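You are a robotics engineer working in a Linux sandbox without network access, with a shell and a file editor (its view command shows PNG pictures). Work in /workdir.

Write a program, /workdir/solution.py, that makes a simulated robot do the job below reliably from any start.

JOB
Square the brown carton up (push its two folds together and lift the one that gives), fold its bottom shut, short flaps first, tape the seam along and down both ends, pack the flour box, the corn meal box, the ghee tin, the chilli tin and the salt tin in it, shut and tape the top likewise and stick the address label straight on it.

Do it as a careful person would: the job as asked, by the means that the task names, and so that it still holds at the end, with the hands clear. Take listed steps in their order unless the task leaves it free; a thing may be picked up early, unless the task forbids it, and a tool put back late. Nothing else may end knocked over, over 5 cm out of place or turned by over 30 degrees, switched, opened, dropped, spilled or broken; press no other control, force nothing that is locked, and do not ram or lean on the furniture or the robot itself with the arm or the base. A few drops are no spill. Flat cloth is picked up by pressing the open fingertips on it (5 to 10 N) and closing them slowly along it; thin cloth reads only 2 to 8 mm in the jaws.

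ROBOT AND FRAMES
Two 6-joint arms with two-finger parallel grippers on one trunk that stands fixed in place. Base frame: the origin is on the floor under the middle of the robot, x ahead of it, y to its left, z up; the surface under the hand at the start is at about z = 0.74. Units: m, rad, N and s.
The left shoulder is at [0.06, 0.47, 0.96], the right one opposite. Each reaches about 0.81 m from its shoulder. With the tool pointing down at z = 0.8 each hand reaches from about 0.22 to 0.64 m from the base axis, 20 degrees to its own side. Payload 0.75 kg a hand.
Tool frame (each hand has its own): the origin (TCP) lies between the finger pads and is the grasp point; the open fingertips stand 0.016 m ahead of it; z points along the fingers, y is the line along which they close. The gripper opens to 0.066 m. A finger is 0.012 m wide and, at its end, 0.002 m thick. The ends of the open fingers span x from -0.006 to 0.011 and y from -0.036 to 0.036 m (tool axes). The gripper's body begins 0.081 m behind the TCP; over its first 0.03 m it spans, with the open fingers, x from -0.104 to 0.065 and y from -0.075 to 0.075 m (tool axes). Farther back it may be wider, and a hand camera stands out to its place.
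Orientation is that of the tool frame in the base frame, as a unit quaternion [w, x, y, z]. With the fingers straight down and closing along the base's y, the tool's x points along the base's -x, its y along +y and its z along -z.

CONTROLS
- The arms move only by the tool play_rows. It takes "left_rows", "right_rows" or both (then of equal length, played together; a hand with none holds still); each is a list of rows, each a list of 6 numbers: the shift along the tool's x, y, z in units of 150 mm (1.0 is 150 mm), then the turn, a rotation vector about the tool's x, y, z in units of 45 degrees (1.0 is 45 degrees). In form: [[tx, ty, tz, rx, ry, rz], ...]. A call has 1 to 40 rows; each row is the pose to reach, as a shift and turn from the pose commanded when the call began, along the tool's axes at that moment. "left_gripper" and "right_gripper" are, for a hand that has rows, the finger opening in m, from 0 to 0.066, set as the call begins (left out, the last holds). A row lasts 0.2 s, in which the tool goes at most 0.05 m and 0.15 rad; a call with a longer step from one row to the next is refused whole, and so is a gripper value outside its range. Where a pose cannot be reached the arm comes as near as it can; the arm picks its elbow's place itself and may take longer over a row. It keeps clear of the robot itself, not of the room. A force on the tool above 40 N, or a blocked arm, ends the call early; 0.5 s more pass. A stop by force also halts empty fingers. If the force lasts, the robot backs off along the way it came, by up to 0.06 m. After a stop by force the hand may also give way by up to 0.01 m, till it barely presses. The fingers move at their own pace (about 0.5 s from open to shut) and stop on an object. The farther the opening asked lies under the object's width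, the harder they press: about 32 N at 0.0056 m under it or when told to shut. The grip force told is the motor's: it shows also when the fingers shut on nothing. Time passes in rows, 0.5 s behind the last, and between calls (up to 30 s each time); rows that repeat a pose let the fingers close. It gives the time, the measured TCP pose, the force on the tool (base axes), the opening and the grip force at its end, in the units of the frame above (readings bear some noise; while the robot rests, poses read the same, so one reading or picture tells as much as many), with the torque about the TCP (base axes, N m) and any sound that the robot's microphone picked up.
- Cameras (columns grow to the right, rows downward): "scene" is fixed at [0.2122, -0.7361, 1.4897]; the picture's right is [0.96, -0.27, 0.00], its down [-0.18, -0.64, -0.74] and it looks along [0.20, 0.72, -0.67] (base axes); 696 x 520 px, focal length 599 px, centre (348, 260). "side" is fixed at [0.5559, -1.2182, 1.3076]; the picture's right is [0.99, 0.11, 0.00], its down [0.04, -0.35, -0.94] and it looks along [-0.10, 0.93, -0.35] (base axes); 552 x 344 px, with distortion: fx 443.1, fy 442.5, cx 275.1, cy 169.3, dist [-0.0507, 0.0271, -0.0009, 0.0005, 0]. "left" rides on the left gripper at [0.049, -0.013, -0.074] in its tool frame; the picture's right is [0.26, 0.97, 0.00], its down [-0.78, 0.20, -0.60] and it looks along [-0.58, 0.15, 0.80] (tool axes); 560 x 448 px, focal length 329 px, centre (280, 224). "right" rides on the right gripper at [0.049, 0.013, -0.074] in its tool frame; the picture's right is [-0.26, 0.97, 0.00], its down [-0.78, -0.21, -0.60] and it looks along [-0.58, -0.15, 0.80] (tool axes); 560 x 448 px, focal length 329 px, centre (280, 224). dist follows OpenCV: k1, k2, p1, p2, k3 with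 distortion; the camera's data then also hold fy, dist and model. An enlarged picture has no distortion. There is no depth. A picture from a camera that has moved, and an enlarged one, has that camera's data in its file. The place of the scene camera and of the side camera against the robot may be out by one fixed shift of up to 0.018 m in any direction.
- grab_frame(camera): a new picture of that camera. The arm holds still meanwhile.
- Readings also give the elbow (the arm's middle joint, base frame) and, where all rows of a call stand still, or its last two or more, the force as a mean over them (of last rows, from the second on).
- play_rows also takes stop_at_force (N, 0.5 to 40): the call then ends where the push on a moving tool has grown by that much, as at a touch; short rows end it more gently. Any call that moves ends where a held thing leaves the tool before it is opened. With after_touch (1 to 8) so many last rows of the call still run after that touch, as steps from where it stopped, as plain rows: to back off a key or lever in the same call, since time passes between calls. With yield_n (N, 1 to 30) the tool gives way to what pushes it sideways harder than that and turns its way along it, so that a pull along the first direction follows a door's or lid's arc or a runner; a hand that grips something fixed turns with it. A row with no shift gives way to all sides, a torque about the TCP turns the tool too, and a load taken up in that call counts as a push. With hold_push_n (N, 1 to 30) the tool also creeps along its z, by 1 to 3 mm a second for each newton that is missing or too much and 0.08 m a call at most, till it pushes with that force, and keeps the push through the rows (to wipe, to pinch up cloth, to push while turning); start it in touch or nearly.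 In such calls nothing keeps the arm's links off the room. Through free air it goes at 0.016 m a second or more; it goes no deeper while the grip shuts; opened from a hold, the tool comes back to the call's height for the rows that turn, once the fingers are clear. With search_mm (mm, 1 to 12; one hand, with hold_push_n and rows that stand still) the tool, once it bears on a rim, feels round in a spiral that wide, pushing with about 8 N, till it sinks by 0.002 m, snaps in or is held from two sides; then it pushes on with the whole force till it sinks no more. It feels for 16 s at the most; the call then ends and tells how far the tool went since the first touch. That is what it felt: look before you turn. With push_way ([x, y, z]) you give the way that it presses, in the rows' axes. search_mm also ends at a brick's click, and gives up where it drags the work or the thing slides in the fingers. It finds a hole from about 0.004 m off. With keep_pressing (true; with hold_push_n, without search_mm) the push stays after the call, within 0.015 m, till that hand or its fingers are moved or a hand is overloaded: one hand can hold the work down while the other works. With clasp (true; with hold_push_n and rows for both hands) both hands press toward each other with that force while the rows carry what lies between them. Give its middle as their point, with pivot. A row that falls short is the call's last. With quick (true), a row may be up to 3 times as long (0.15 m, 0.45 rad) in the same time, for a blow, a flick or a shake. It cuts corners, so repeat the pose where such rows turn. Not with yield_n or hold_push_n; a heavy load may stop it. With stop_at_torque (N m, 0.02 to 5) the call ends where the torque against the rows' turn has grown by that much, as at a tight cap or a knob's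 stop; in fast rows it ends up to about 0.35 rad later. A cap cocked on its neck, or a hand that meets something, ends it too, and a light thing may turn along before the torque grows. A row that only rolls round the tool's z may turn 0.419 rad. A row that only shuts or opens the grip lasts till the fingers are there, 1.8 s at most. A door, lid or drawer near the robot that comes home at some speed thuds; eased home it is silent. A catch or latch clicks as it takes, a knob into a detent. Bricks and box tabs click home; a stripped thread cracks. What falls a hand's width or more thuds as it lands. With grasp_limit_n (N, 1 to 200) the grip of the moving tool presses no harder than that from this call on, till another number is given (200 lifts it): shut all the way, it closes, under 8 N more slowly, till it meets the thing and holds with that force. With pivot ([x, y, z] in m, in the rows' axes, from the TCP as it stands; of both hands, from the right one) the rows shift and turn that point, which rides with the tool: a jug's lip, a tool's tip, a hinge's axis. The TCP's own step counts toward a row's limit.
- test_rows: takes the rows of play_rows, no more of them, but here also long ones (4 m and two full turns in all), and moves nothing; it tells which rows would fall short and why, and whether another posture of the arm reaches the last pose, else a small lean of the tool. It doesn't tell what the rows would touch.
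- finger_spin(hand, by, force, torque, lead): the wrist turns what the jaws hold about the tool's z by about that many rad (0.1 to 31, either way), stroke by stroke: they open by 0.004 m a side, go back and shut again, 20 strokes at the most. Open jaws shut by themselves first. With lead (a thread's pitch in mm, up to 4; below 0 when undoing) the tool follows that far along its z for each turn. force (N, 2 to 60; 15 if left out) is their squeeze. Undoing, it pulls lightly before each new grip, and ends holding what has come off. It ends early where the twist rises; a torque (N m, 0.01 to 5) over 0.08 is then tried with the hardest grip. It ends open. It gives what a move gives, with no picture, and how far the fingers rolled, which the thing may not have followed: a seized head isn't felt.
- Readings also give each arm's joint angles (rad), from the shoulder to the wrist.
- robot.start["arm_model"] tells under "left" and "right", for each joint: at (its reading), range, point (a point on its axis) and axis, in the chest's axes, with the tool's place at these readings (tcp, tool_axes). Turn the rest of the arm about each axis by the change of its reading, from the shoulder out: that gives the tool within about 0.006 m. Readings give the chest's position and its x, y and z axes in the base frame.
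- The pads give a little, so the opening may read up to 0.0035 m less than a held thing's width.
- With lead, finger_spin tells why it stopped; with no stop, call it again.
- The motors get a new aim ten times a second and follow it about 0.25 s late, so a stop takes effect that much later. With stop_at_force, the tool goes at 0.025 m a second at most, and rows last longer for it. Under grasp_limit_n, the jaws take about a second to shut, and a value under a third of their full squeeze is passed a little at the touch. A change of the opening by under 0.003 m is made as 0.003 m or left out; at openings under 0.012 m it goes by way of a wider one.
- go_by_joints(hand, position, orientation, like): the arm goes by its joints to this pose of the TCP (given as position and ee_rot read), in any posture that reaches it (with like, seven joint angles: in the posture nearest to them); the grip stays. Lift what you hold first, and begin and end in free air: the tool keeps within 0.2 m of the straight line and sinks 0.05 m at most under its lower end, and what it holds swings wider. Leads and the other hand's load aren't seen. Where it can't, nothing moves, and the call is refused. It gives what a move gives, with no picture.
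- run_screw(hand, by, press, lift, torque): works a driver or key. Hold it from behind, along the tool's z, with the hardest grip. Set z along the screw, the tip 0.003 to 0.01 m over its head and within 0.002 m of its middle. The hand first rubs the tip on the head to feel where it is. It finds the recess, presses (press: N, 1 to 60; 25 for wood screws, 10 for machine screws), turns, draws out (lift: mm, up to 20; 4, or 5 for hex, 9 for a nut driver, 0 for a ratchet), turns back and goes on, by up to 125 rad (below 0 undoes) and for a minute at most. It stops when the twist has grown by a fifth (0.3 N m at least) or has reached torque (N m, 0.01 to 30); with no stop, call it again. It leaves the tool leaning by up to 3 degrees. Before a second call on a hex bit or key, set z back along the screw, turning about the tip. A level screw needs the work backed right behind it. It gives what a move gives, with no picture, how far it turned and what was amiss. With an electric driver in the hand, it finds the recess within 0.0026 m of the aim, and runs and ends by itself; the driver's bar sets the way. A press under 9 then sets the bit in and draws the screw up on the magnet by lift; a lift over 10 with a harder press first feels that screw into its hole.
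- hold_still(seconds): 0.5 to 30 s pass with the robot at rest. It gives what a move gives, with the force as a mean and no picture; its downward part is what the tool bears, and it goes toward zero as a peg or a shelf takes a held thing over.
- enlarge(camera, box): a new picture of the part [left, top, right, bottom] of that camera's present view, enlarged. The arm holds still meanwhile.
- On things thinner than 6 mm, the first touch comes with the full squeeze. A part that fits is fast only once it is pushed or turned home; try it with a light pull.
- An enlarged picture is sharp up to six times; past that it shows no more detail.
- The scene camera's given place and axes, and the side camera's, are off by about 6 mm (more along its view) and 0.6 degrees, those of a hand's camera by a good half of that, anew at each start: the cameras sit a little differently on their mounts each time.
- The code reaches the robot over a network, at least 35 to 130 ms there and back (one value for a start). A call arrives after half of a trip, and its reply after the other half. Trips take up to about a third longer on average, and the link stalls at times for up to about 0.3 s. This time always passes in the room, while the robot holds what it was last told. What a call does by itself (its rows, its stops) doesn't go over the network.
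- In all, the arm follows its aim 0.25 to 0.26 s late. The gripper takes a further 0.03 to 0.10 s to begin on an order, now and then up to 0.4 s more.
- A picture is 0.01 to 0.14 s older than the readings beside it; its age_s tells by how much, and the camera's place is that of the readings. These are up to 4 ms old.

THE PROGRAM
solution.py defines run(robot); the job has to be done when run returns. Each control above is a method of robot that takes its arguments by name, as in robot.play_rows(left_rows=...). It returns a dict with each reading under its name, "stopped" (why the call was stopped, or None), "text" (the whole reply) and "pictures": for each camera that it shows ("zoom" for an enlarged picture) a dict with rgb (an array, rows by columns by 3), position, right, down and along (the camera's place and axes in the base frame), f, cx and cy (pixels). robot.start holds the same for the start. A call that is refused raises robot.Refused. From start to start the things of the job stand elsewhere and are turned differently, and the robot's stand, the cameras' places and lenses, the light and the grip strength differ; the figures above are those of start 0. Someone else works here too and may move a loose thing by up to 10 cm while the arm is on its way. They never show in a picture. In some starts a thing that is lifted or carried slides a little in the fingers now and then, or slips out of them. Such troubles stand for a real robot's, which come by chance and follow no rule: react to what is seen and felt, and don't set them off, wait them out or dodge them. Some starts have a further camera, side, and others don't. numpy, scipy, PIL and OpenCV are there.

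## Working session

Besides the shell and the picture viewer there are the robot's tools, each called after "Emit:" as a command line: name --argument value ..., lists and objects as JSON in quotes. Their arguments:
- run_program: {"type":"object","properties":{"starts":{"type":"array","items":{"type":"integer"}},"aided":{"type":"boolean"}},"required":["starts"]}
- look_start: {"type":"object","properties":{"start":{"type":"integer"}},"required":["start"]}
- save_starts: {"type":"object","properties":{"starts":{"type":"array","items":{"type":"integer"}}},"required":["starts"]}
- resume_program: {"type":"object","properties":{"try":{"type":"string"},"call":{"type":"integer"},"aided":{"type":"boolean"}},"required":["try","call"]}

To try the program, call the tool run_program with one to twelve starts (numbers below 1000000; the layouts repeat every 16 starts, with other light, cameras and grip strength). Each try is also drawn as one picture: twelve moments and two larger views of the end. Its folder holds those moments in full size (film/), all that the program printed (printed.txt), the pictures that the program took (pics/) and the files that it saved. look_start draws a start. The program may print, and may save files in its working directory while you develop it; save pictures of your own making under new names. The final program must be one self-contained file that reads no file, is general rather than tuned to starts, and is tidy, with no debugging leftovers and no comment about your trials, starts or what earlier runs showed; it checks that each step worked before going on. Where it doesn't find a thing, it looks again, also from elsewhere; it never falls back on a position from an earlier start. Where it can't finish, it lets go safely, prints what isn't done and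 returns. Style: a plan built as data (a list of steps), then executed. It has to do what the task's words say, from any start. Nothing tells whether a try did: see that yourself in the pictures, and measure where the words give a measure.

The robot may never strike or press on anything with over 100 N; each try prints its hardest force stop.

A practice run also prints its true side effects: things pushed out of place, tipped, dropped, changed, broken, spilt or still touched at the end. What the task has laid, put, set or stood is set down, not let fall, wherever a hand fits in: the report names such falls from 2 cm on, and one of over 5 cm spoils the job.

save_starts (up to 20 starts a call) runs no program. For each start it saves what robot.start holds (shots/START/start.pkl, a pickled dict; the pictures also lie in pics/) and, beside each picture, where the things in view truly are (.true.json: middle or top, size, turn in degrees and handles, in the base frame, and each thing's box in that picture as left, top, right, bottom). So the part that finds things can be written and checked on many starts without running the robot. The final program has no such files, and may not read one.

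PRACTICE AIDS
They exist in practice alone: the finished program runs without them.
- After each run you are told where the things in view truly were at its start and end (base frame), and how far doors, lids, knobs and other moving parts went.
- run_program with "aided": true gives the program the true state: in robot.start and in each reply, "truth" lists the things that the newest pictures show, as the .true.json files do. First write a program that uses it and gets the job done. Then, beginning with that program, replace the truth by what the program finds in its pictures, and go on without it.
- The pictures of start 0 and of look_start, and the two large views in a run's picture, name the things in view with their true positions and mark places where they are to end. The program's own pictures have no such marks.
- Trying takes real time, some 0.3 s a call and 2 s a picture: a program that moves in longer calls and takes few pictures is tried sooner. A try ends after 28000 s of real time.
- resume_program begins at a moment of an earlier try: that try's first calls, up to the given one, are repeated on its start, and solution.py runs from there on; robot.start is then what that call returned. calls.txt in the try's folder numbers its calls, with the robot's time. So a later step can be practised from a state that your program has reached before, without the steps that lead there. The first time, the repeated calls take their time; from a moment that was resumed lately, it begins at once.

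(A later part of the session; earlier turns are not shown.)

```bash
cd /workdir/dev; cat lg; for s in 13 0; do echo "######## $s"; ./lg 101_start$s 220 | sed -n '/== 7/,$p'; done
```

```text
#!/bin/bash
# lg [run prefix] [width]: a run's log
d=$(ls -d /workdir/runs/${1:-[0-9]}* | sort | tail -1); echo $d; sed -E 's/ (Bb|Bt|Fb|Ft|Lb|Lt|Rb|Rt)=-?[01]\b//g; s/ lag=//g' $d/log.txt | cut -c1-${2:-190}
######## 13
== 7 tape the bottom (call 227, 468 s, view 52)
      watch [367,-7] 154.4 0.91 146
   spot tape gun [467,-232] off [5,2] 0.5
      track tape gun [-1,1] 0.0 0.93 143 view 53
    shut R[-7,-1,-2] g=21.8
   gun in hand: handle off [-4,-2,-2] roller off [-4,0,-5] turn [-0.2  1.   0.3] gap 22
      grip force 21.8
   gun in hand: handle off [0,-1,-3] roller off [1,4,0] turn [-3.5 -0.4  1.4] gap 22
      watch [367,-6] 154.3 0.89 145
    pressed L[-1,-1,2] g=34.6 Bb=90 C[328,-78,866] y-26 t90 Fb=90 L=88 Lb=90 Rb=90
   box off by [3,4] 0.3
     Bb=90 C[328,-78,866] y-26 t90 Fb=90 L=88 Lb=90 Rb=90
   gun in hand: handle off [5,-1,1] roller off [5,2,3] turn [-0.7 -0.2  1. ] gap 22
      (-0.1216, -0.055, -4) [-119,1,-53] 22 true [-124,-7,-59] axis [ 0.09  1.   -0.  ] phi -3 box [1,5] -0.3
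      (-0.1216, -0.055, -4) [-100,0,-49] 23 true [-123,0,-61] axis [-0.06  1.    0.02] phi 0 box [1,5] -0.3
      heard rip 515.4
      (-0.1216, -0.04, -4) [-96,-6,-29] 23 true [-124,13,-39] axis [-0.23  0.97  0.07] phi 1 box [1,5] -0.3
      heard rip 516.8
      (-0.1216, -0.01, -4) [-94,-6,4] 24 true [-124,15,-6] axis [-0.22  0.97  0.09] phi 2 box [1,5] -0.3
      (-0.122, -0.002, 2) [-93,-9,7] 23 true [-124,12,0] axis [-0.2   0.97  0.11] phi 8 box [1,5] -0.3
      (-0.118, 0.022, 15) [-109,-3,28] 22 true [-130,15,27] axis [-0.11  0.99  0.12] phi 20 box [1,5] -0.3
      (-0.095, 0.016, 16) [-89,2,13] 22 true [-108,21,11] axis [-0.08  0.99  0.14] phi 20 box [1,5] -0.3
      (-0.045, 0.016, 12) [-52,7,16] 22 true [-73,23,14] axis [-0.11  0.98  0.14] phi 19 box [1,5] -0.3
    beside L[-2,-2,-3] g=49.9 Bb=90 C[327,-78,866] y-26 t90 Fb=90 L=88 Lb=90 Rb=90
   box off by [3,4] 0.3
     Bb=90 C[327,-78,866] y-26 t90 Fb=90 L=88 Lb=90 Rb=90
      heard snap 539.5
      (0.1, 0.016, 32) [108,8,11] 22 true [88,24,15] axis [-0.04  0.99  0.16] phi 37 box [1,5] -0.3
      (0.128, 0.01, 52) [135,-2,3] 22 true [134,16,-4] axis [-0.04  1.    0.05] phi 50 box [1,5] -0.3
      (0.128, -0.004, 58) [120,-8,-3] 22 true [123,12,-18] axis [-0.11  0.99  0.04] phi 55 box [1,5] -0.3
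      (0.122, 0, 58) [103,-10,4] 23 true [120,18,-18] axis [ 0.04  1.   -0.03] phi 53 box [-5,6] -0.3
      (0.122, -0.045, 58) [102,-11,-34] 23 true [120,21,-58] axis [ 0.08  1.   -0.05] phi 52 box [-5,6] -0.3
      (0.14, -0.04, 58) [139,-1,-32] 23 true [158,32,-56] axis [ 0.05  1.   -0.05] phi 52 box [-5,6] -0.3
    away R[-3,1,-9] g=22.6 Bb=90 C[339,-84,866] y-26 t90 Fb=53 L=92 Lb=90 Rb=90
   gun in hand: handle off [-1,-9,6] roller off [-8,-29,35] turn [ 11.  -12.   -5.4] gap 23
    gun down R[-1,3,0] g=20.8
   gun in hand: handle off [3,-3,2] roller off [2,-8,9] turn [-2.2 -1.7 -1.7] gap 21
   spot tape gun [466,-231] off [-5,8] 2.6
   measure [374,-16] [154.4  87.4  90.7  90.   90.    0. ] 0.76 250 views 74
   box off by [3,4] 0.4
     Bb=53 C[337,-88,866] y-26 t90 Fb=53 Ft=2 L=90 Lb=89 Rb=90
   taped? True [np.float64(0.0), np.float64(0.0)] 0.0 [87. 91. 90. 90.]
   CHECK FAILED tape the bottom
Traceback (most recent call last):
  File "solution.py", line 2095, in run
    carry_out(job, step)
    ~~~~~~~~~^^^^^^^^^^^
  File "solution.py", line 1977, in carry_out
    raise Trouble("it did not come out right")
<run_path>.Trouble: it did not come out right

######## 0
== 7 tape the bottom (call 202, 454 s, view 40)
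      watch [371,-9] 154.3 0.87 129
   spot tape gun [463,-234] off [4,-3] 0.2
      track tape gun [3,2] -0.3 0.94 133 view 42
    shut R[-4,-1,0] g=22.0
   gun in hand: handle off [-10,4,0] roller off [-10,3,-2] turn [-0.1  0.5 -0.4] gap 22
      grip force 31.8
   gun in hand: handle off [-8,6,-6] roller off [-9,5,-16] turn [ 2.3  2.8 -0.4] gap 22
      watch [370,-9] 154.0 0.89 127
    pressed L[-1,-3,1] g=34.4 Bb=90 C[330,-74,866] y-26 t90 Fb=90 L=87 Lb=90 Rb=90
   box off by [4,-2] -0.2
     Bb=90 C[330,-74,866] y-26 t90 Fb=90 L=87 Lb=90 Rb=90
   gun in hand: handle off [-6,-9,-7] roller off [-6,-8,-16] turn [0.2 2.9 0.3] gap 22
      (-0.1216, -0.055, -4) [-126,2,-52] 22 true [-124,-17,-48] axis [ 0.05  1.   -0.05] phi -3 box [5,0] 0.2
      heard rip 501.8
      (-0.1216, -0.055, -4) [-105,-2,-50] 24 true [-126,-14,-53] axis [-0.03  1.   -0.03] phi 2 box [5,0] 0.2
      heard rip 502.8
      (-0.1216, -0.04, -4) [-104,-6,-29] 24 true [-125,-12,-31] axis [-0.14  0.99 -0.03] phi 2 box [5,0] 0.2
      heard rip 504.6
      (-0.1216, -0.01, -4) [-99,-9,5] 24 true [-119,-22,4] axis [-0.04  1.   -0.05] phi 1 box [5,0] 0.2
      (-0.122, -0.002, 2) [-88,-11,13] 22 true [-71,-24,15] axis [ 0.01  1.   -0.05] phi -4 box [5,0] 0.2
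      (-0.118, 0.022, 15) [-109,-5,28] 22 true [-100,-19,30] axis [-0.01  1.   -0.05] phi 13 box [5,0] 0.2
      (-0.095, 0.016, 16) [-83,0,11] 22 true [-76,-10,12] axis [-0.02  1.   -0.02] phi 14 box [5,0] 0.2
      heard snap, rip 511.8
      (-0.045, 0.016, 12) [-48,7,12] 22 true [-39,-7,12] axis [ 0.01  1.   -0.02] phi 11 box [5,0] 0.2
    beside L[-2,-2,-3] g=49.6 Bb=90 C[330,-74,866] y-26 t90 Fb=90 L=87 Lb=90 Rb=90
   box off by [3,-2] -0.2
     Bb=90 C[330,-74,866] y-26 t90 Fb=90 L=87 Lb=90 Rb=90
      heard snap, rip, rip 527.6
      (0.1, 0.016, 32) [115,7,4] 22 true [121,-3,3] axis [ 0.01  1.   -0.02] phi 29 box [4,-1] 0.2
      (0.128, 0.01, 52) [136,-3,4] 22 true [144,-14,3] axis [-0.15  0.99 -0.04] phi 50 box [4,-1] 0.2
      (0.128, -0.004, 58) [116,-9,-1] 22 true [125,-18,-3] axis [-0.23  0.97 -0.02] phi 58 box [4,-1] 0.2
      heard snap 533.9
      (0.122, 0, 58) [70,-12,16] 22 true [79,-23,14] axis [-0.2   0.98 -0.  ] phi 61 box [3,-1] 0.2
      (0.122, -0.045, 58) [67,-20,-2] 23 true [68,-30,12] axis [-0.23  0.97  0.02] phi 72 box [3,-1] 0.2
      (0.14, -0.04, 58) [141,-4,-26] 22 true [154,-11,-32] axis [-0.26  0.96 -0.03] phi 55 box [3,-1] 0.2
    away R[-1,0,-10] g=22.0 Bb=90 C[331,-75,866] y-26 t90 Fb=90 L=87 Lb=90 Rb=90
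   gun in hand: handle off [-7,-6,-3] roller off [-8,-12,-11] turn [-0.2  2.5 -1.9] gap 22
    gun down R[3,-1,-3] g=21.9
   gun in hand: handle off [-6,4,-3] roller off [-6,6,-2] turn [ 0.  -0.2  0.5] gap 22
   spot tape gun [465,-232] off [10,-5] -0.1
   measure [372,-11] [154.7  89.4  87.2  90.   89.9   3. ] 0.92 300 views 63
   box off by [5,-4] 0.7
     Bb=90 C[331,-75,866] y-26 t90 Fb=90 Ft=2 L=87 Lb=90 Rb=90
   taped? True [np.float64(0.65), np.float64(0.6)] 0.0 [89. 87. 90. 90.]
   CHECK FAILED tape the bottom
Traceback (most recent call last):
  File "solution.py", line 2095, in run
    carry_out(job, step)
    ~~~~~~~~~^^^^^^^^^^^
  File "solution.py", line 1977, in carry_out
    raise Trouble("it did not come out right")
<run_path>.Trouble: it did not come out right
```

```bash
cd /workdir/dev; for s in 2 6 7 12; do echo "######## $s"; ./lg 101_start$s 200 | sed -n '/== 7/,$p' | grep -v '^     Bb\|Traceback\|File "\|~~~\|raise \|carry_out'; done
```

```text
######## 2
== 7 tape the bottom (call 164, 370 s, view 34)
      watch [338,48] 153.7 0.96 130
   spot tape gun [382,-150] off [-2,1] 0.1
      track tape gun [1,0] -0.1 0.92 126 view 35
    shut R[-5,-2,-1] g=25.9
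   gun in hand: handle off [-2,0,-1] roller off [-2,0,-2] turn [-0.4  0.6 -0.1] gap 26
      STOPPED stopped in row 3 (right hand): the held thing left the tool; the commanded pose is now the measured one 394.8
   spot tape gun [383,-158] off [-2,1] -0.1
      track tape gun [1,0] -0.1 0.92 124 view 38
    shut R[-7,-4,-1] g=26.2
   gun in hand: handle off [-3,1,-1] roller off [-3,0,-5] turn [-0.8  1.4 -0.1] gap 26
      STOPPED stopped in row 3 (right hand): the held thing left the tool; the commanded pose is now the measured one 431.6
   spot tape gun [380,-164] off [-2,1] -0.5
      track tape gun [1,0] 0.2 0.93 124 view 41
    shut R[-5,-3,-1] g=22.0
   gun in hand: handle off [-4,-2,-1] roller off [-4,-1,-4] turn [-0.7  1.1  0.1] gap 22
      grip force 24.8
   gun in hand: handle off [0,-1,0] roller off [0,0,-2] turn [-5.4  1.5  0.4] gap 22
      watch [338,48] 153.2 0.94 119
    pressed L[-1,0,0] g=35.6 Bb=90 C[308,-23,866] y-26 t90 Fb=90 L=90 Lb=90 Rb=90
   box off by [-3,3] -0.8
   gun in hand: handle off [-5,4,-6] roller off [-4,6,-12] turn [-1.2  2.3  0.6] gap 22
      (-0.1216, -0.055, -4) [-120,-4,-53] 22 true [-123,-14,-48] axis [-0.03  1.   -0.05] phi -4 box [-4,1] 0.8
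      heard rip 491.6
      (-0.1216, -0.055, -4) [-98,-4,-51] 24 true [-123,-11,-53] axis [-0.05  1.   -0.04] phi 1 box [-4,1] 0.8
      heard rip 492.7
      (-0.1216, -0.04, -4) [-98,-6,-35] 24 true [-122,-17,-36] axis [-0.02  1.   -0.05] phi 1 box [-4,2] 0.8
      (-0.1216, -0.01, -4) [-88,-10,10] 24 true [-113,-20,8] axis [-0.03  1.   -0.07] phi 0 box [-4,2] 0.8
      (-0.122, -0.002, 2) [-64,-14,12] 22 true [-63,-28,15] axis [ 0.04  1.   -0.07] phi -4 box [-4,2] 0.8
      (-0.118, 0.022, 15) [-109,-6,29] 22 true [-107,-16,31] axis [-0.    1.   -0.05] phi 14 box [-4,2] 0.8
      (-0.095, 0.016, 16) [-82,-1,12] 22 true [-81,-12,14] axis [ 0.01  1.   -0.03] phi 14 box [-4,2] 0.8
      heard snap, rip 501.4
      (-0.045, 0.016, 12) [-50,5,10] 22 true [-48,-7,12] axis [ 0.02  1.   -0.02] phi 12 box [-4,2] 0.8
    beside L[-2,-4,-4] g=50.3 Bb=90 C[308,-23,866] y-26 t90 Fb=90 L=90 Lb=90 Rb=90
   box off by [-3,3] -0.8
      heard snap, rip 517.2
      (0.1, 0.016, 32) [114,7,6] 22 true [113,-6,8] axis [ 0.02  1.   -0.02] phi 31 box [-4,0] 0.8
      (0.128, 0.01, 52) [136,-4,3] 22 true [136,-17,6] axis [-0.13  0.99 -0.04] phi 51 box [-4,0] 0.8
      (0.128, -0.004, 58) [119,-11,0] 22 true [123,-23,1] axis [-0.23  0.97 -0.02] phi 58 box [-4,0] 0.8
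      heard snap 523.3
      (0.122, 0, 58) [62,-17,15] 22 true [65,-27,16] axis [-0.16  0.99  0.  ] phi 62 box [-5,0] 0.8
      (0.122, -0.045, 58) [61,-24,0] 23 true [58,-35,13] axis [-0.19  0.98  0.02] phi 70 box [-5,0] 0.8
      (0.14, -0.04, 58) [141,-5,-31] 22 true [150,-17,-37] axis [-0.24  0.97 -0.05] phi 55 box [-5,0] 0.8
    away R[3,1,-5] g=22.4 Bb=90 C[309,-22,866] y-26 t90 Fb=88 L=90 Lb=90 Rb=90
   gun in hand: handle off [4,2,-3] roller off [2,-8,-9] turn [ 0.8  1.5 -3.2] gap 22
    gun down R[1,-1,-3] g=21.9
   gun in hand: handle off [1,-1,-3] roller off [1,0,-6] turn [-0.4  1.   0.4] gap 22
   spot tape gun [383,-150] off [0,0] 0.0
   measure [339,48] [154.1  90.7  87.9  90.   89.9  -0.1] 0.88 289 views 62
   box off by [-3,1] 0.1
   taped? True [np.float64(0.25), np.float64(0.25)] 0.0 [91. 88. 90. 90.]
   CHECK FAILED tape the bottom
<run_path>.Trouble: it did not come out right

######## 6
== 7 tape the bottom (call 212, 474 s, view 46)
      watch [354,11] 153.9 0.97 160
   spot tape gun [429,-205] off [11,1] 0.2
      track tape gun [1,0] -0.4 0.87 120 view 47
    shut R[-6,-2,-1] g=26.1
   gun in hand: handle off [-13,5,-1] roller off [-13,6,-3] turn [-0.1  0.8  0.1] gap 26
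      STOPPED stopped in row 3 (right hand): the held thing left the tool; the commanded pose is now the measured one 499.6
   spot tape gun [435,-216] off [11,1] -0.6
      track tape gun [1,1] 0.0 0.84 136 view 50
    shut R[-5,-1,-3] g=21.8
   gun in hand: handle off [-16,4,-2] roller off [-16,7,-7] turn [-0.3  1.5  1. ] gap 22
      grip force 31.1
   gun in hand: handle off [-11,3,-9] roller off [-11,6,-20] turn [2.  3.1 1. ] gap 22
      watch [354,12] 153.7 0.93 154
    pressed L[0,-2,0] g=34.3 Bb=90 C[310,-60,866] y-25 t90 Fb=90 L=87 Lb=91 Rb=90
   box off by [9,3] -1.2
   gun in hand: handle off [-4,-6,1] roller off [-4,-4,-7] turn [-0.7  2.5  0.5] gap 22
      heard rip 563.0
      (-0.1216, -0.055, -4) [-121,-2,-53] 22 true [-122,-13,-50] axis [ 0.03  1.   -0.05] phi -4 box [6,6] 1.2
      (-0.1216, -0.055, -4) [-102,-4,-51] 23 true [-124,-13,-55] axis [-0.02  1.   -0.05] phi 1 box [6,6] 1.2
      (-0.1216, -0.04, -4) [-100,-8,-30] 23 true [-123,-13,-33] axis [-0.08  1.   -0.05] phi 1 box [6,7] 1.2
      (-0.1216, -0.01, -4) [-99,-8,2] 23 true [-122,-16,-1] axis [-0.06  1.   -0.07] phi 1 box [6,6] 1.2
      (-0.122, -0.002, 2) [-91,-10,9] 23 true [-115,-16,8] axis [-0.06  1.   -0.05] phi 7 box [6,6] 1.2
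      (-0.118, 0.022, 15) [-109,-4,28] 22 true [-110,-13,29] axis [-0.    1.   -0.05] phi 15 box [6,6] 1.2
      (-0.095, 0.016, 16) [-84,-1,12] 22 true [-83,-10,13] axis [-0.01  1.   -0.04] phi 15 box [6,6] 1.2
      heard snap, rip 575.4
      (-0.045, 0.016, 12) [-49,5,12] 22 true [-47,-7,13] axis [ 0.04  1.   -0.03] phi 13 box [6,6] 1.2
    beside L[-2,-2,-4] g=49.5 Bb=90 C[310,-60,866] y-25 t90 Fb=90 L=87 Lb=91 Rb=90
   box off by [9,3] -1.2
      heard rip, rip 591.7
      (0.1, 0.016, 32) [114,5,5] 22 true [114,-10,6] axis [ 0.03  1.   -0.04] phi 30 box [6,6] 1.2
      (0.128, 0.01, 52) [136,-4,0] 22 true [138,-20,2] axis [-0.14  0.99 -0.03] phi 50 box [6,6] 1.2
      (0.128, -0.004, 58) [120,-11,-4] 22 true [121,-25,-1] axis [-0.23  0.97 -0.02] phi 59 box [6,6] 1.2
      heard snap 598.4
      (0.122, 0, 58) [65,-13,12] 22 true [72,-25,15] axis [-0.17  0.99  0.  ] phi 62 box [5,6] 1.2
      (0.122, -0.045, 58) [64,-20,-5] 23 true [61,-34,12] axis [-0.2   0.98  0.02] phi 72 box [5,6] 1.2
      (0.14, -0.04, 58) [142,-3,-29] 22 true [149,-18,-29] axis [-0.24  0.97 -0.05] phi 57 box [5,6] 1.2
    away R[2,1,1] g=21.8 Bb=90 C[311,-61,866] y-25 t90 Fb=90 L=87 Lb=91 Rb=90
   gun in hand: handle off [-8,-3,1] roller off [-9,-5,-6] turn [-0.4  2.1 -0.8] gap 22
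    gun down R[-5,-3,-5] g=21.8
   gun in hand: handle off [-15,3,-4] roller off [-14,5,-9] turn [-0.3  1.6  0.6] gap 22
   spot tape gun [431,-205] off [11,-2] -0.2
   measure [356,10] [154.3  92.   90.4  90.   89.9   2. ] 0.92 349 views 71
   box off by [10,2] -0.7
   taped? True [np.float64(0.9), np.float64(0.85)] 0.0 [92. 90. 90. 90.]
   CHECK FAILED tape the bottom
<run_path>.Trouble: it did not come out right

######## 7
== 7 tape the bottom (call 165, 352 s, view 34)
      watch [358,1] 154.5 0.82 143
   spot tape gun [391,-265] off [3,2] -0.1
      track tape gun [2,0] -0.2 0.84 117 view 36
    shut R[-5,-2,-2] g=26.3
   gun in hand: handle off [-10,0,-1] roller off [-10,-1,-4] turn [-0.4  0.8 -0.4] gap 26
      STOPPED stopped in row 3 (right hand): the held thing left the tool; the commanded pose is now the measured one 374.4
   spot tape gun [385,-281] off [2,1] -0.1
      track tape gun [3,1] 0.0 0.85 116 view 39
    shut R[-6,-3,-2] g=22.1
   gun in hand: handle off [-12,-1,-2] roller off [-12,-1,-6] turn [-0.7  1.3  0.1] gap 22
      grip force 33.0
   gun in hand: handle off [-5,-4,-6] roller off [-5,-2,-15] turn [-2.7  3.5  0.9] gap 22
      watch [358,2] 154.2 0.89 142
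    pressed L[2,-1,0] g=34.6 Bb=90 C[321,-68,866] y-25 t90 Fb=90 L=88 Lb=90 Rb=90
   box off by [2,3] -1.0
   gun in hand: handle off [-5,3,-2] roller off [-5,5,-16] turn [0.2 4.3 0.7] gap 22
      (-0.1216, -0.055, -4) [-119,-2,-52] 22 true [-122,-25,-45] axis [ 0.1   0.99 -0.09] phi -5 box [1,4] 1.0
      (-0.1216, -0.055, -4) [-101,-4,-50] 23 true [-125,-23,-50] axis [ 0.03  1.   -0.09] phi -0 box [1,4] 1.0
      (-0.1216, -0.04, -4) [-101,-8,-34] 23 true [-123,-22,-33] axis [-0.03  1.   -0.09] phi -0 box [1,4] 1.0
      (-0.1216, -0.01, -4) [-95,-11,5] 23 true [-117,-25,6] axis [-0.03  0.99 -0.1 ] phi -1 box [1,4] 1.0
      (-0.122, -0.002, 2) [-67,-14,9] 22 true [-71,-30,13] axis [ 0.    1.   -0.09] phi -4 box [1,4] 1.0
      (-0.118, 0.022, 15) [-112,-5,28] 22 true [-117,-21,33] axis [-0.03  1.   -0.09] phi 15 box [1,4] 1.0
      (-0.095, 0.016, 16) [-84,-1,12] 22 true [-89,-18,15] axis [ 0.01  1.   -0.07] phi 15 box [1,4] 1.0
      (-0.045, 0.016, 12) [-47,6,8] 22 true [-50,-13,13] axis [ 0.03  1.   -0.05] phi 12 box [1,4] 1.0
      heard rip 446.8
    beside L[-1,-2,-4] g=50.4 Bb=90 C[320,-69,866] y-25 t90 Fb=88 L=88 Lb=90 Rb=90
   box off by [1,3] -1.0
      heard snap 461.4
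      (0.1, 0.016, 32) [106,5,10] 22 true [105,-14,16] axis [-0.01  1.   -0.05] phi 31 box [0,3] 1.0
      heard rip 464.7
      (0.128, 0.01, 52) [134,-3,3] 22 true [137,-22,8] axis [-0.16  0.99 -0.05] phi 49 box [0,3] 1.0
      (0.128, -0.004, 58) [115,-10,1] 22 true [120,-28,5] axis [-0.25  0.97 -0.03] phi 58 box [0,3] 1.0
      (0.122, 0, 58) [71,-13,15] 22 true [74,-31,20] axis [-0.21  0.98 -0.02] phi 62 box [0,3] 1.0
      (0.122, -0.045, 58) [66,-19,-1] 22 true [64,-37,13] axis [-0.24  0.97  0.02] phi 70 box [-1,2] 1.0
      (0.14, -0.04, 58) [142,-3,-28] 22 true [148,-19,-23] axis [-0.28  0.96 -0.05] phi 57 box [-1,2] 1.0
    away R[-1,2,-6] g=21.8 Bb=90 C[321,-68,866] y-25 t90 Fb=53 L=88 Lb=90 Rb=90
   gun in hand: handle off [-3,3,0] roller off [-4,0,-13] turn [-0.2  4.  -1.1] gap 22
    gun down R[-4,-3,-9] g=22.1
   gun in hand: handle off [-7,-2,-9] roller off [-7,-1,-14] turn [-0.8  1.7  0.5] gap 22
   spot tape gun [394,-265] off [4,-1] -0.2
   measure [363,-6] [153.   86.6  79.   90.   90.    2.4] 0.67 220 views 60
   box off by [3,1] -1.0
   taped? False [np.float64(0.0), np.float64(0.0)] 0.0 [87. 79. 90. 90.]
   CHECK FAILED tape the bottom
<run_path>.Trouble: it did not come out right

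######## 12
== 7 tape the bottom (call 223, 492 s, view 45)
      watch [362,-4] 154.4 0.92 142
   spot tape gun [521,-273] off [6,-4] -0.1
      track tape gun [1,-1] -0.2 0.89 125 view 46
    shut R[-5,-1,0] g=25.9
   gun in hand: handle off [-9,6,0] roller off [-9,6,-2] turn [-0.1  0.7 -0. ] gap 26
      STOPPED stopped in row 3 (right hand): the held thing left the tool; the commanded pose is now the measured one 517.1
   spot tape gun [520,-285] off [6,-4] -0.1
      track tape gun [1,-1] -0.0 0.88 106 view 49
    shut R[-2,1,-3] g=22.0
   gun in hand: handle off [-8,4,-3] roller off [-7,7,-7] turn [-0.2  1.3  0.8] gap 22
      grip force 32.2
   gun in hand: handle off [-5,4,-6] roller off [-5,7,-15] turn [1.3 2.7 0.8] gap 22
      watch [362,-4] 154.3 0.91 138
    pressed L[1,-1,1] g=34.1 Bb=90 C[322,-75,866] y-25 t90 Fb=90 L=89 Lb=90 Rb=90
   box off by [7,1] -0.7
   gun in hand: handle off [1,-7,-10] roller off [0,-6,-26] turn [0.9 5.1 0.2] gap 22
      (-0.1216, -0.055, -4) [-122,-2,-54] 22 true [-123,-31,-56] axis [ 0.03  0.99 -0.1 ] phi -3 box [6,4] 0.7
      (-0.1216, -0.055, -4) [-107,-4,-52] 23 true [-124,-35,-58] axis [ 0.05  0.99 -0.1 ] phi 0 box [6,4] 0.7
      (-0.1216, -0.04, -4) [-105,-6,-35] 23 true [-124,-33,-42] axis [-0.03  0.99 -0.1 ] phi 0 box [6,4] 0.7
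      (-0.1216, -0.01, -4) [-105,-7,-2] 23 true [-123,-36,-8] axis [-0.01  0.99 -0.12] phi 1 box [6,4] 0.7
      (-0.122, -0.002, 2) [-103,-7,6] 23 true [-122,-37,2] axis [ 0.03  0.99 -0.12] phi 6 box [6,4] 0.7
      (-0.118, 0.022, 15) [-112,-4,26] 22 true [-115,-35,23] axis [ 0.02  0.99 -0.12] phi 16 box [6,4] 0.7
      (-0.095, 0.016, 16) [-89,0,16] 22 true [-92,-31,14] axis [-0.01  0.99 -0.11] phi 17 box [6,4] 0.7
      (-0.045, 0.016, 12) [-54,5,17] 22 true [-58,-26,14] axis [ 0.01  0.99 -0.1 ] phi 15 box [6,4] 0.7
    beside L[1,0,-3] g=49.5 Bb=90 C[321,-74,866] y-25 t90 Fb=53 L=89 Lb=90 Rb=90
   box off by [7,1] -0.7
      (0.1, 0.016, 32) [97,3,16] 22 true [93,-25,14] axis [-0.04  1.   -0.07] phi 34 box [6,4] 0.7
      (0.128, 0.01, 52) [134,-3,0] 22 true [133,-30,-1] axis [-0.17  0.98 -0.07] phi 51 box [6,3] 0.7
      (0.128, -0.004, 58) [122,-9,-5] 22 true [123,-35,-7] axis [-0.26  0.97 -0.05] phi 59 box [6,3] 0.7
      (0.122, 0, 58) [114,-11,0] 22 true [123,-39,-8] axis [-0.28  0.96 -0.07] phi 56 box [6,3] 0.7
      (0.122, -0.045, 58) [112,-13,-39] 22 true [124,-43,-49] axis [-0.28  0.96 -0.09] phi 55 box [6,4] 0.7
      (0.14, -0.04, 58) [140,-3,-33] 22 true [152,-31,-43] axis [-0.29  0.95 -0.09] phi 55 box [5,4] 0.7
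    away R[3,0,1] g=22.2 Bb=90 C[322,-75,866] y-25 t90 Fb=53 L=89 Lb=90 Rb=90
   gun in hand: handle off [-1,-5,-8] roller off [-4,-14,-27] turn [ 0.6  5.9 -3.1] gap 22
    gun down R[-5,-1,-8] g=21.7
   gun in hand: handle off [-3,4,-8] roller off [-3,6,-13] turn [-0.5  1.5  0.6] gap 22
   spot tape gun [522,-274] off [-1,-5] -0.3
   measure [361,-11] [154.5  79.1  91.3  90.   89.9   1.4] 0.76 233 views 70
   box off by [7,0] -0.5
   taped? False [np.float64(0.0), np.float64(0.0)] 0.0 [79. 91. 90. 90.]
   CHECK FAILED tape the bottom
<run_path>.Trouble: it did not come out right
```

```bash
cd /workdir/dev; for s in 11 14; do echo "######## $s"; ./lg 101_start$s 200 | sed -n '/== 7/,$p' | grep -v '^     Bb\|Traceback\|File "\|~~~\|raise \|carry_out'; done; cat poses.py
```

```text
######## 11
== 7 tape the bottom (call 165, 368 s, view 34)
      watch [376,-8] 155.0 0.83 134
   spot tape gun [620,-160] off [3,2] 0.1
    step.act(job)
    tape(job, HIGH)
    take_gun(job, [job.box @ gun_at(top, *place) @ SAGGED for place in [BEFORE_THE_FAR_END] + GUN_PLACES])
    job.ready(R, [shifted(T, 0.2 * UP), backed(T, 0.06), T, shifted(T, 0.28 * UP)] + then)
<run_path>.Trouble: the right arm cannot reach its work

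######## 14
== 7 tape the bottom (call 184, 414 s, view 38)
      watch [376,2] 154.9 0.94 160
   spot tape gun [532,-164] off [-2,-7] -0.4
      track tape gun [-1,0] -0.0 0.93 150 view 39
    shut R[-4,0,0] g=22.0
   gun in hand: handle off [5,8,0] roller off [5,8,-2] turn [-0.1  0.5  0.1] gap 22
      grip force 31.8
   gun in hand: handle off [8,9,2] roller off [9,16,7] turn [-5.5 -0.5  1.9] gap 22
      watch [375,2] 154.8 0.95 161
    pressed L[3,1,2] g=34.4 Bb=90 C[344,-60,866] y-25 t90 Fb=90 L=89 Lb=90 Rb=90
   box off by [-3,-7] 0.2
   gun in hand: handle off [4,-1,-10] roller off [4,3,-8] turn [-2.8 -0.1  1.1] gap 22
      STOPPED stopped in row 8 (right hand): the force on the tool passed its limit at 40 N (the readings are from after the 459.0
      (-0.1216, -0.055, -4) [-120,-9,-41] 22 true [-122,-14,-46] axis [ 0.01  1.   -0.03] phi -3 box [0,-7] -0.2
      heard rip 462.1
      (-0.1216, -0.055, -4) [-95,-12,-40] 23 true [-123,-12,-49] axis [ 0.06  1.   -0.03] phi -0 box [10,-6] 2.8
      heard rip 463.2
      (-0.1216, -0.04, -4) [-93,-16,-19] 23 true [-123,-13,-29] axis [ 0.04  1.   -0.05] phi -0 box [11,-5] 3.8
      heard rip 464.7
      (-0.1216, -0.01, -4) [-83,-17,18] 23 true [-115,-10,8] axis [ 0.03  1.   -0.03] phi -4 box [27,-6] 3.8
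      (-0.122, -0.002, 2) [-72,-20,17] 22 true [-131,-12,9] axis [-0.05  1.   -0.04] phi -1 box [54,-5] 2.8
      (-0.118, 0.022, 15) [-112,-10,40] 22 true [-169,-3,34] axis [ 0.02  1.   -0.03] phi 16 box [54,-5] 2.8
      (-0.095, 0.016, 16) [-86,-5,19] 22 true [-143,1,13] axis [ 0.03  1.   -0.  ] phi 16 box [54,-5] 2.8
      (-0.045, 0.016, 12) [-57,6,12] 22 true [-114,13,6] axis [0.01 1.   0.03] phi 14 box [54,-5] 2.8
      ANCHOR left [-6,2,-29]
    beside L[-2,-2,-3] g=49.6 Bb=90 C[286,-38,866] y-18 t90 Fb=89 Lb=90 Rb=90
   box off by [66,-33] -6.8
      heard snap, rip, rip, rip 489.4
      (0.1, 0.016, 32) [102,0,18] 22 true [24,-4,14] axis [0.11 0.99 0.  ] phi 33 box [74,-2] 6.8
      (0.128, 0.01, 52) [129,-12,15] 22 true [48,-13,14] axis [-0.    1.    0.02] phi 54 box [74,-2] 6.8
      (0.128, -0.004, 58) [112,-18,14] 22 true [29,-21,13] axis [-0.1   0.99  0.02] phi 63 box [74,-2] 6.8
      heard snap 495.7
      (0.122, 0, 58) [70,-16,21] 22 true [-10,-12,18] axis [-0.03  1.    0.02] phi 63 box [74,-2] 6.8
      (0.122, -0.045, 58) [63,-23,4] 22 true [-25,-20,14] axis [-0.06  1.    0.05] phi 72 box [74,-2] 6.8
      heard rip 499.7
      (0.14, -0.04, 58) [122,-14,-1] 23 true [31,-10,15] axis [-0.1   0.99  0.07] phi 71 box [74,-2] 6.8
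      heard rip, snap 503.4
    away R[-1,1,-5] g=21.7 Bb=90 C[285,-38,866] y-18 t90 Fb=89 Lb=90 Rb=90
   gun in hand: handle off [8,-1,-3] roller off [8,-1,-3] turn [-0.5  0.  -0.1] gap 22
    gun down R[-5,-8,-5] g=21.7
   gun in hand: handle off [11,7,-6] roller off [11,10,-13] turn [-1.   2.5  0.7] gap 22
   spot tape gun [531,-164] off [-13,-17] -0.4
   measure [350,14] [158.9  89.3  89.6  90.   90.   -1.6] 0.22 83 views 60
   measure [299,34] [156.1  84.9  83.6  90.   90.   -2. ] 0.54 159 views 60
   measure [299,34] [156.1  84.9  83.6  90.   90.   -2. ] 0.54 159 views 60
   measure [299,34] [156.1  84.9  83.6  90.   90.   -2. ] 0.54 159 views 60
   measure [301,34] [156.2  91.2  83.1  90.   90.    0.2] 0.48 168 views 62
   measure [301,34] [156.2  91.   83.3  90.   90.    0. ] 0.5 176 views 62
   measure [301,34] [156.2  91.   83.3  90.   90.    0. ] 0.5 176 views 62
   measure [301,34] [156.2  91.   83.3  90.   90.    0. ] 0.5 176 views 62
   measure [299,36] [156.8  85.   83.2  90.   90.   -1.7] 0.5 161 views 64
   measure [299,36] [156.6  85.1  83.2  90.   90.   -1.7] 0.5 158 views 64
   measure [299,36] [156.6  85.1  83.2  90.   90.   -1.7] 0.5 158 views 64
   measure [299,36] [156.6  85.1  83.2  90.   90.   -1.7] 0.5 158 views 64
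    step.act(job)
    measure_box(job, job.box, 90, 90)
    job.flaps = np.degrees(measure(job, standing(job), guess, doubt, 0.16 if job.upright else 0.25, range(3, 7))[3:7])
<run_path>.Trouble: the carton could not be measured



# ---------------------------------------------------------------- where the hands go on the carton
#
# The flat carton's frame has x toward the fold that gives. The box's frame stands on the table, with x along the
# seam toward its near end and y toward the right arm. Flap angles are in degrees from upright, inward.

HIGH, LOW = 0.1788, 0.105
ROLLER = np.array([0.141, -0.050, 0.0])
LABEL_ASIDE = 0.031
HOOK = 0.016


def folds_shift(angle):
    """How far the flat carton is pushed along by the time its short walls have risen to this angle."""
    return 0.1425 * (1 - math.cos(rad(min(angle, 90)))) * np.interp(angle, [25, 60], [0, 1])


def behind_fold(angle, out=0.0, up=0.0):
    """The left hand behind the fold that stays down, with the short walls at this angle."""
    z, lean = np.interp(angle, [25, 35, 88], [0.003, 0.005, 0.011]), np.interp(angle, [35, 88], [14, 48])
    return tip([folds_shift(angle) - 0.185 - out, 0, z + up], axes(slant(lean, X), x=-X))


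def on_fold(angle, out=0.0, up=0.0, lean=13):
    """The right hand with one fingertip at the hinge of the fold that gives and the other on top of it."""
    lean = np.interp(angle, [10, 45, 100, 137], [lean, 30, 30, 15])
    across = slant(90 + lean, -X)
    hinge = np.array([0.03 + folds_shift(angle) + SHORT * math.cos(rad(angle)) + out, 0, BOARD + SHORT * math.sin(rad(angle)) + up])
    return tip(hinge + HOOK / 2 * across, axes(slant(lean, -X), y=across))


def at_tube(side, away):
    """A hand against a short wall of the open tube, where it is well above the table before and after standing it up."""
    up = unit(UP - Y)
    return tip([side * (0.1086 + away), -0.04, 0.145], axes(-side * X - 0.25 * up, x=-up))


def by_flap(out, top, angle, radius, off):
    """The point at radius from a flap's hinge and off its outer face; out is the way that its wall faces."""
    t, short = rad(angle), abs(out[0]) > 0.5
    hinge = (top - 0.006) * UP + LONG / 2 * out if short else (top - 0.0025) * UP + SHORT / 2 * out
    return hinge + radius * (math.cos(t) * UP - math.sin(t) * out) + off * (math.sin(t) * UP + math.cos(t) * out)


def outward(kind, side):
    return side * X if kind == "short" else -side * Y


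def bottom_flap(kind, side, angle, off=0.005):
    """A hand on the outside of a bottom flap."""
    out = outward(kind, side)
    if kind == "short":
        R = axes(slant(np.interp(angle, [0, 60, 90, 130], [35, 30, 15, 8]), -out), y=X)
        return tip(by_flap(out, HIGH, angle, np.interp(angle, [0, 90, 130], [0.06, 0.047, 0.04]), off), R)
    return tip(by_flap(out, HIGH, angle, np.interp(angle, [30, 90], [0.064, 0.05]), off), axes(slant(50, -out), x=out))


def top_hand(kind, side, angle):
    """How a hand is turned, and how far it keeps aside, at a top flap."""
    out = outward(kind, side)
    if kind == "long":
        return axes(slant(np.interp(angle, [-12, 20, 70], [0, 20, 28]), -out), x=out), 0.032 * side * X
    if side > 0:
        return axes(slant(np.interp(angle, [-12, 10, 120], [5, 25, 15]), -X), x=-Y), -0.01 * Y
    return axes(unit(slant(22, -Y) + 0.1 * X), x=Y), -0.01 * Y


def top_flap(kind, side, angle, off=0.005):
    """A hand on the outside of a top flap."""
    out, (R, aside) = outward(kind, side), top_hand(kind, side, angle)
    if angle > 0:
        return tip(by_flap(out, LOW, angle, np.interp(angle, [30, 90], [0.062, 0.05 if kind == "long" else 0.045]), off) + aside, R)
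    return tip(by_flap(out, LOW, angle, FLAP, 0) - 0.019 * UP + (off + 0.003) * out + aside, R)


def inside_flap(kind, side, angle, off=0.004):
    """A hand on the inside of a top flap."""
    out, (R, aside) = outward(kind, side), top_hand(kind, side, 20)
    if kind == "long":
        R, aside = axes(slant(28, -out), x=out), 0 * X
        off += max(0, 0.017 * math.tan(rad(28 + angle)))
    return tip(by_flap(out, LOW, angle, np.interp(-angle, [90, 125], [0.06, 0.055]), -off) + aside, R)


def over_seam(top, z, s=0.035):
    """The left hand astride the seam, on both long flaps."""
    return tip([s, 0, top + z], axes(slant(20, -X), x=X))


def beside_seam(top, z):
    """The left hand on its own side of the lid, out of the gun's way."""
    return tip([0, -0.05, top + z], axes(slant(48, Y), x=-Y))


def presser(yaw, s, z):
    """The left hand with its fingertips on the far short flap and its body over the near one; yaw is the box's."""
    toward = heading(rad(146) - yaw + math.pi)
    return tip([s, -0.055, LOW - 0.006 + z], axes(slant(46, toward), x=np.cross(toward, UP)))


def at_full_box(side, away):
    """A hand against a long wall of the upright box."""
    return tip([0, -side * (0.0816 + away), 0.065], axes(slant(30, side * Y), x=-side * Y))


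def at_wall(side, away):
    """A hand that lies level against a long wall while the bottom is up."""
    T = tip([0, -side * (0.0786 + away), 0], axes(slant(87, side * Y), x=-UP))
    return shifted(swung(T, np.zeros(3), Y, rad(45)), [0.035, 0, 0.145])


def on_gun(lean, x):
    """The right hand on the handle, in the frame of the gun: x toward the roller, z through the roll's hub."""
    return tip([x, -0.0167, -0.026], axes(slant(lean, X), y=-Y))


def gun_at(top, s, z, pitch, yaw=0, aside=0):
    """The gun with its roller at s along the seam and z over the lid, its handle pitched toward the near end."""
    R = rotm(UP, rad(yaw)) @ rotm(Y, rad(pitch)) @ np.column_stack([-UP, -X, Y])
    return pose(np.array([s, aside, top + z]) - R @ ROLLER, R)


def laying(angle, z=0.0):
    """The right hand with the label's near end, while its far end is on the lid and it slopes at this angle."""
    return tip([-0.057 + 0.104 * math.cos(rad(angle)), LABEL_ASIDE, LOW + 0.104 * math.sin(rad(angle)) + z], axes(slant(48, -X), y=-UP))


def on_lid(s, z, aside=0.0):
    """A hand that presses on the label."""
    return tip([s, LABEL_ASIDE + aside, LOW + z], axes(slant(12, -Y), x=Y))


def both_hands(poses):
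    return poses(1), poses(-1)


def lying(shear):
    """The box's frame, in that of the open tube, such that its short walls are where the hands take the tube's."""
    R = np.column_stack([-X, -UP, -Y])
    return pose([0.04 * math.tan(shear), 0, 0.0786 * math.cos(shear)] - R @ [0, 0, 0.1275], R)


def on_end(angle, height):
    """The box's frame, in the one that it had bottom up, when tipped over its far end with its middle at this height."""
    return pose(height * UP, rotm(Y, -rad(angle))) @ pose(-0.1 * UP)


def grip_of(name, lean):
    """The tool's pose on one of the goods, whose x axis points to the wrist's side."""
    return tip([0, 0, THINGS[name].size[2] - 0.019], axes(slant(lean, -X), x=X))


ON_LONG_FLAP = tip([0, -0.0768, HIGH + 0.045], axes(slant(35, -X), y=-Y))
ON_SHORT_FLAP = tip([0.105, 0, 0.03], axes(-slant(35, Y), y=-X))
ON_LABEL = tip([-0.047, 0, 0], axes(slant(52, X), y=-UP))
OVERTURNED = pose(HIGH * UP, rotm(Y, math.pi))
ON_HANDLE, SAGGED = on_gun(16, -0.044), on_gun(46, -0.038)
BEFORE_THE_FAR_END = (-0.155, 0.04, 8, 0, 0.045)
GUN_PLACES = [(-0.14, -0.04, -4), (-0.122, -0.01, -4), (-0.118, 0.022, 15), (0.1, 0.016, 32), (0.115, 0.014, 42, 8, -0.008),
              (0.122, -0.03, 58, 13, -0.013)]
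SLOTS = [(level([-0.058, 0.031, 0.0072], rad(-40)), 15), (level([-0.058, -0.035, 0.0072], rad(40)), 15), (level([-0.008, 0, 0.0072], 0), 15),
         (level([0.053, 0, 0.0072], rad(90)), 0), (level([0.053, 0, 0.0492], rad(90)), 0)]

SQUARING = Work([behind_fold(2, 0.01), behind_fold(90), shifted(lying(0) @ at_tube(1, 0.035), 0.07 * X)],
                [on_fold(2, 0.007), on_fold(94), on_fold(137), shifted(lying(0) @ at_tube(-1, 0.035), 0.07 * X)], rim_points(0.36, 0.26), 0.085)
SHUTTING = Work(*both_hands(lambda side: [bottom_flap("short", side, a) for a in (0, 90, 150)] + [at_tube(side, 0.04)] + [ON_LONG_FLAP] * (side > 0)),
                rim_points(0.22, 0.17), 0.09)
TAPING = {top: Work([over_seam(top, 0.06), beside_seam(top, 0)], [gun_at(top, *place) @ SAGGED for place in GUN_PLACES],
                    np.vstack([rim_points(0.217, 0.157), [-0.2, 0, top]]), 0.055, True) for top in (HIGH, LOW)}
TAPING[HIGH].left.extend([bottom_flap("long", 1, 90), at_wall(1, 0.035), on_end(90, 0.1086) @ at_wall(1, 0.02)])
TAPING[HIGH].right.extend([bottom_flap("long", -1, 90), at_wall(-1, 0.035), on_end(90, 0.1086) @ at_wall(-1, 0.04)])
PACKING = Work(*both_hands(lambda side: [place(kind, side, a) for kind in ("long", "short")
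                                         for place, a in ((inside_flap, 0), (inside_flap, -102), (top_flap, -55), (top_flap, 90))]
                           + [shifted(F @ grip_of("ghee tin", lean), 0.13 * UP) for F, lean in SLOTS if side > 0]
                           + [OVERTURNED @ ON_SHORT_FLAP] * (side < 0)),
               np.vstack([rim_points(0.217, 0.157), rim_points(0.37, 0.15, 0.085), rim_points(0.21, 0.31, 0.085)]), 0.075)
LABELLING = Work([], [laying(50, 0.05), laying(0), on_lid(-0.05, 0.03), on_lid(0.05, 0.03)], rim_points(0.217, 0.157), 0.05)
```

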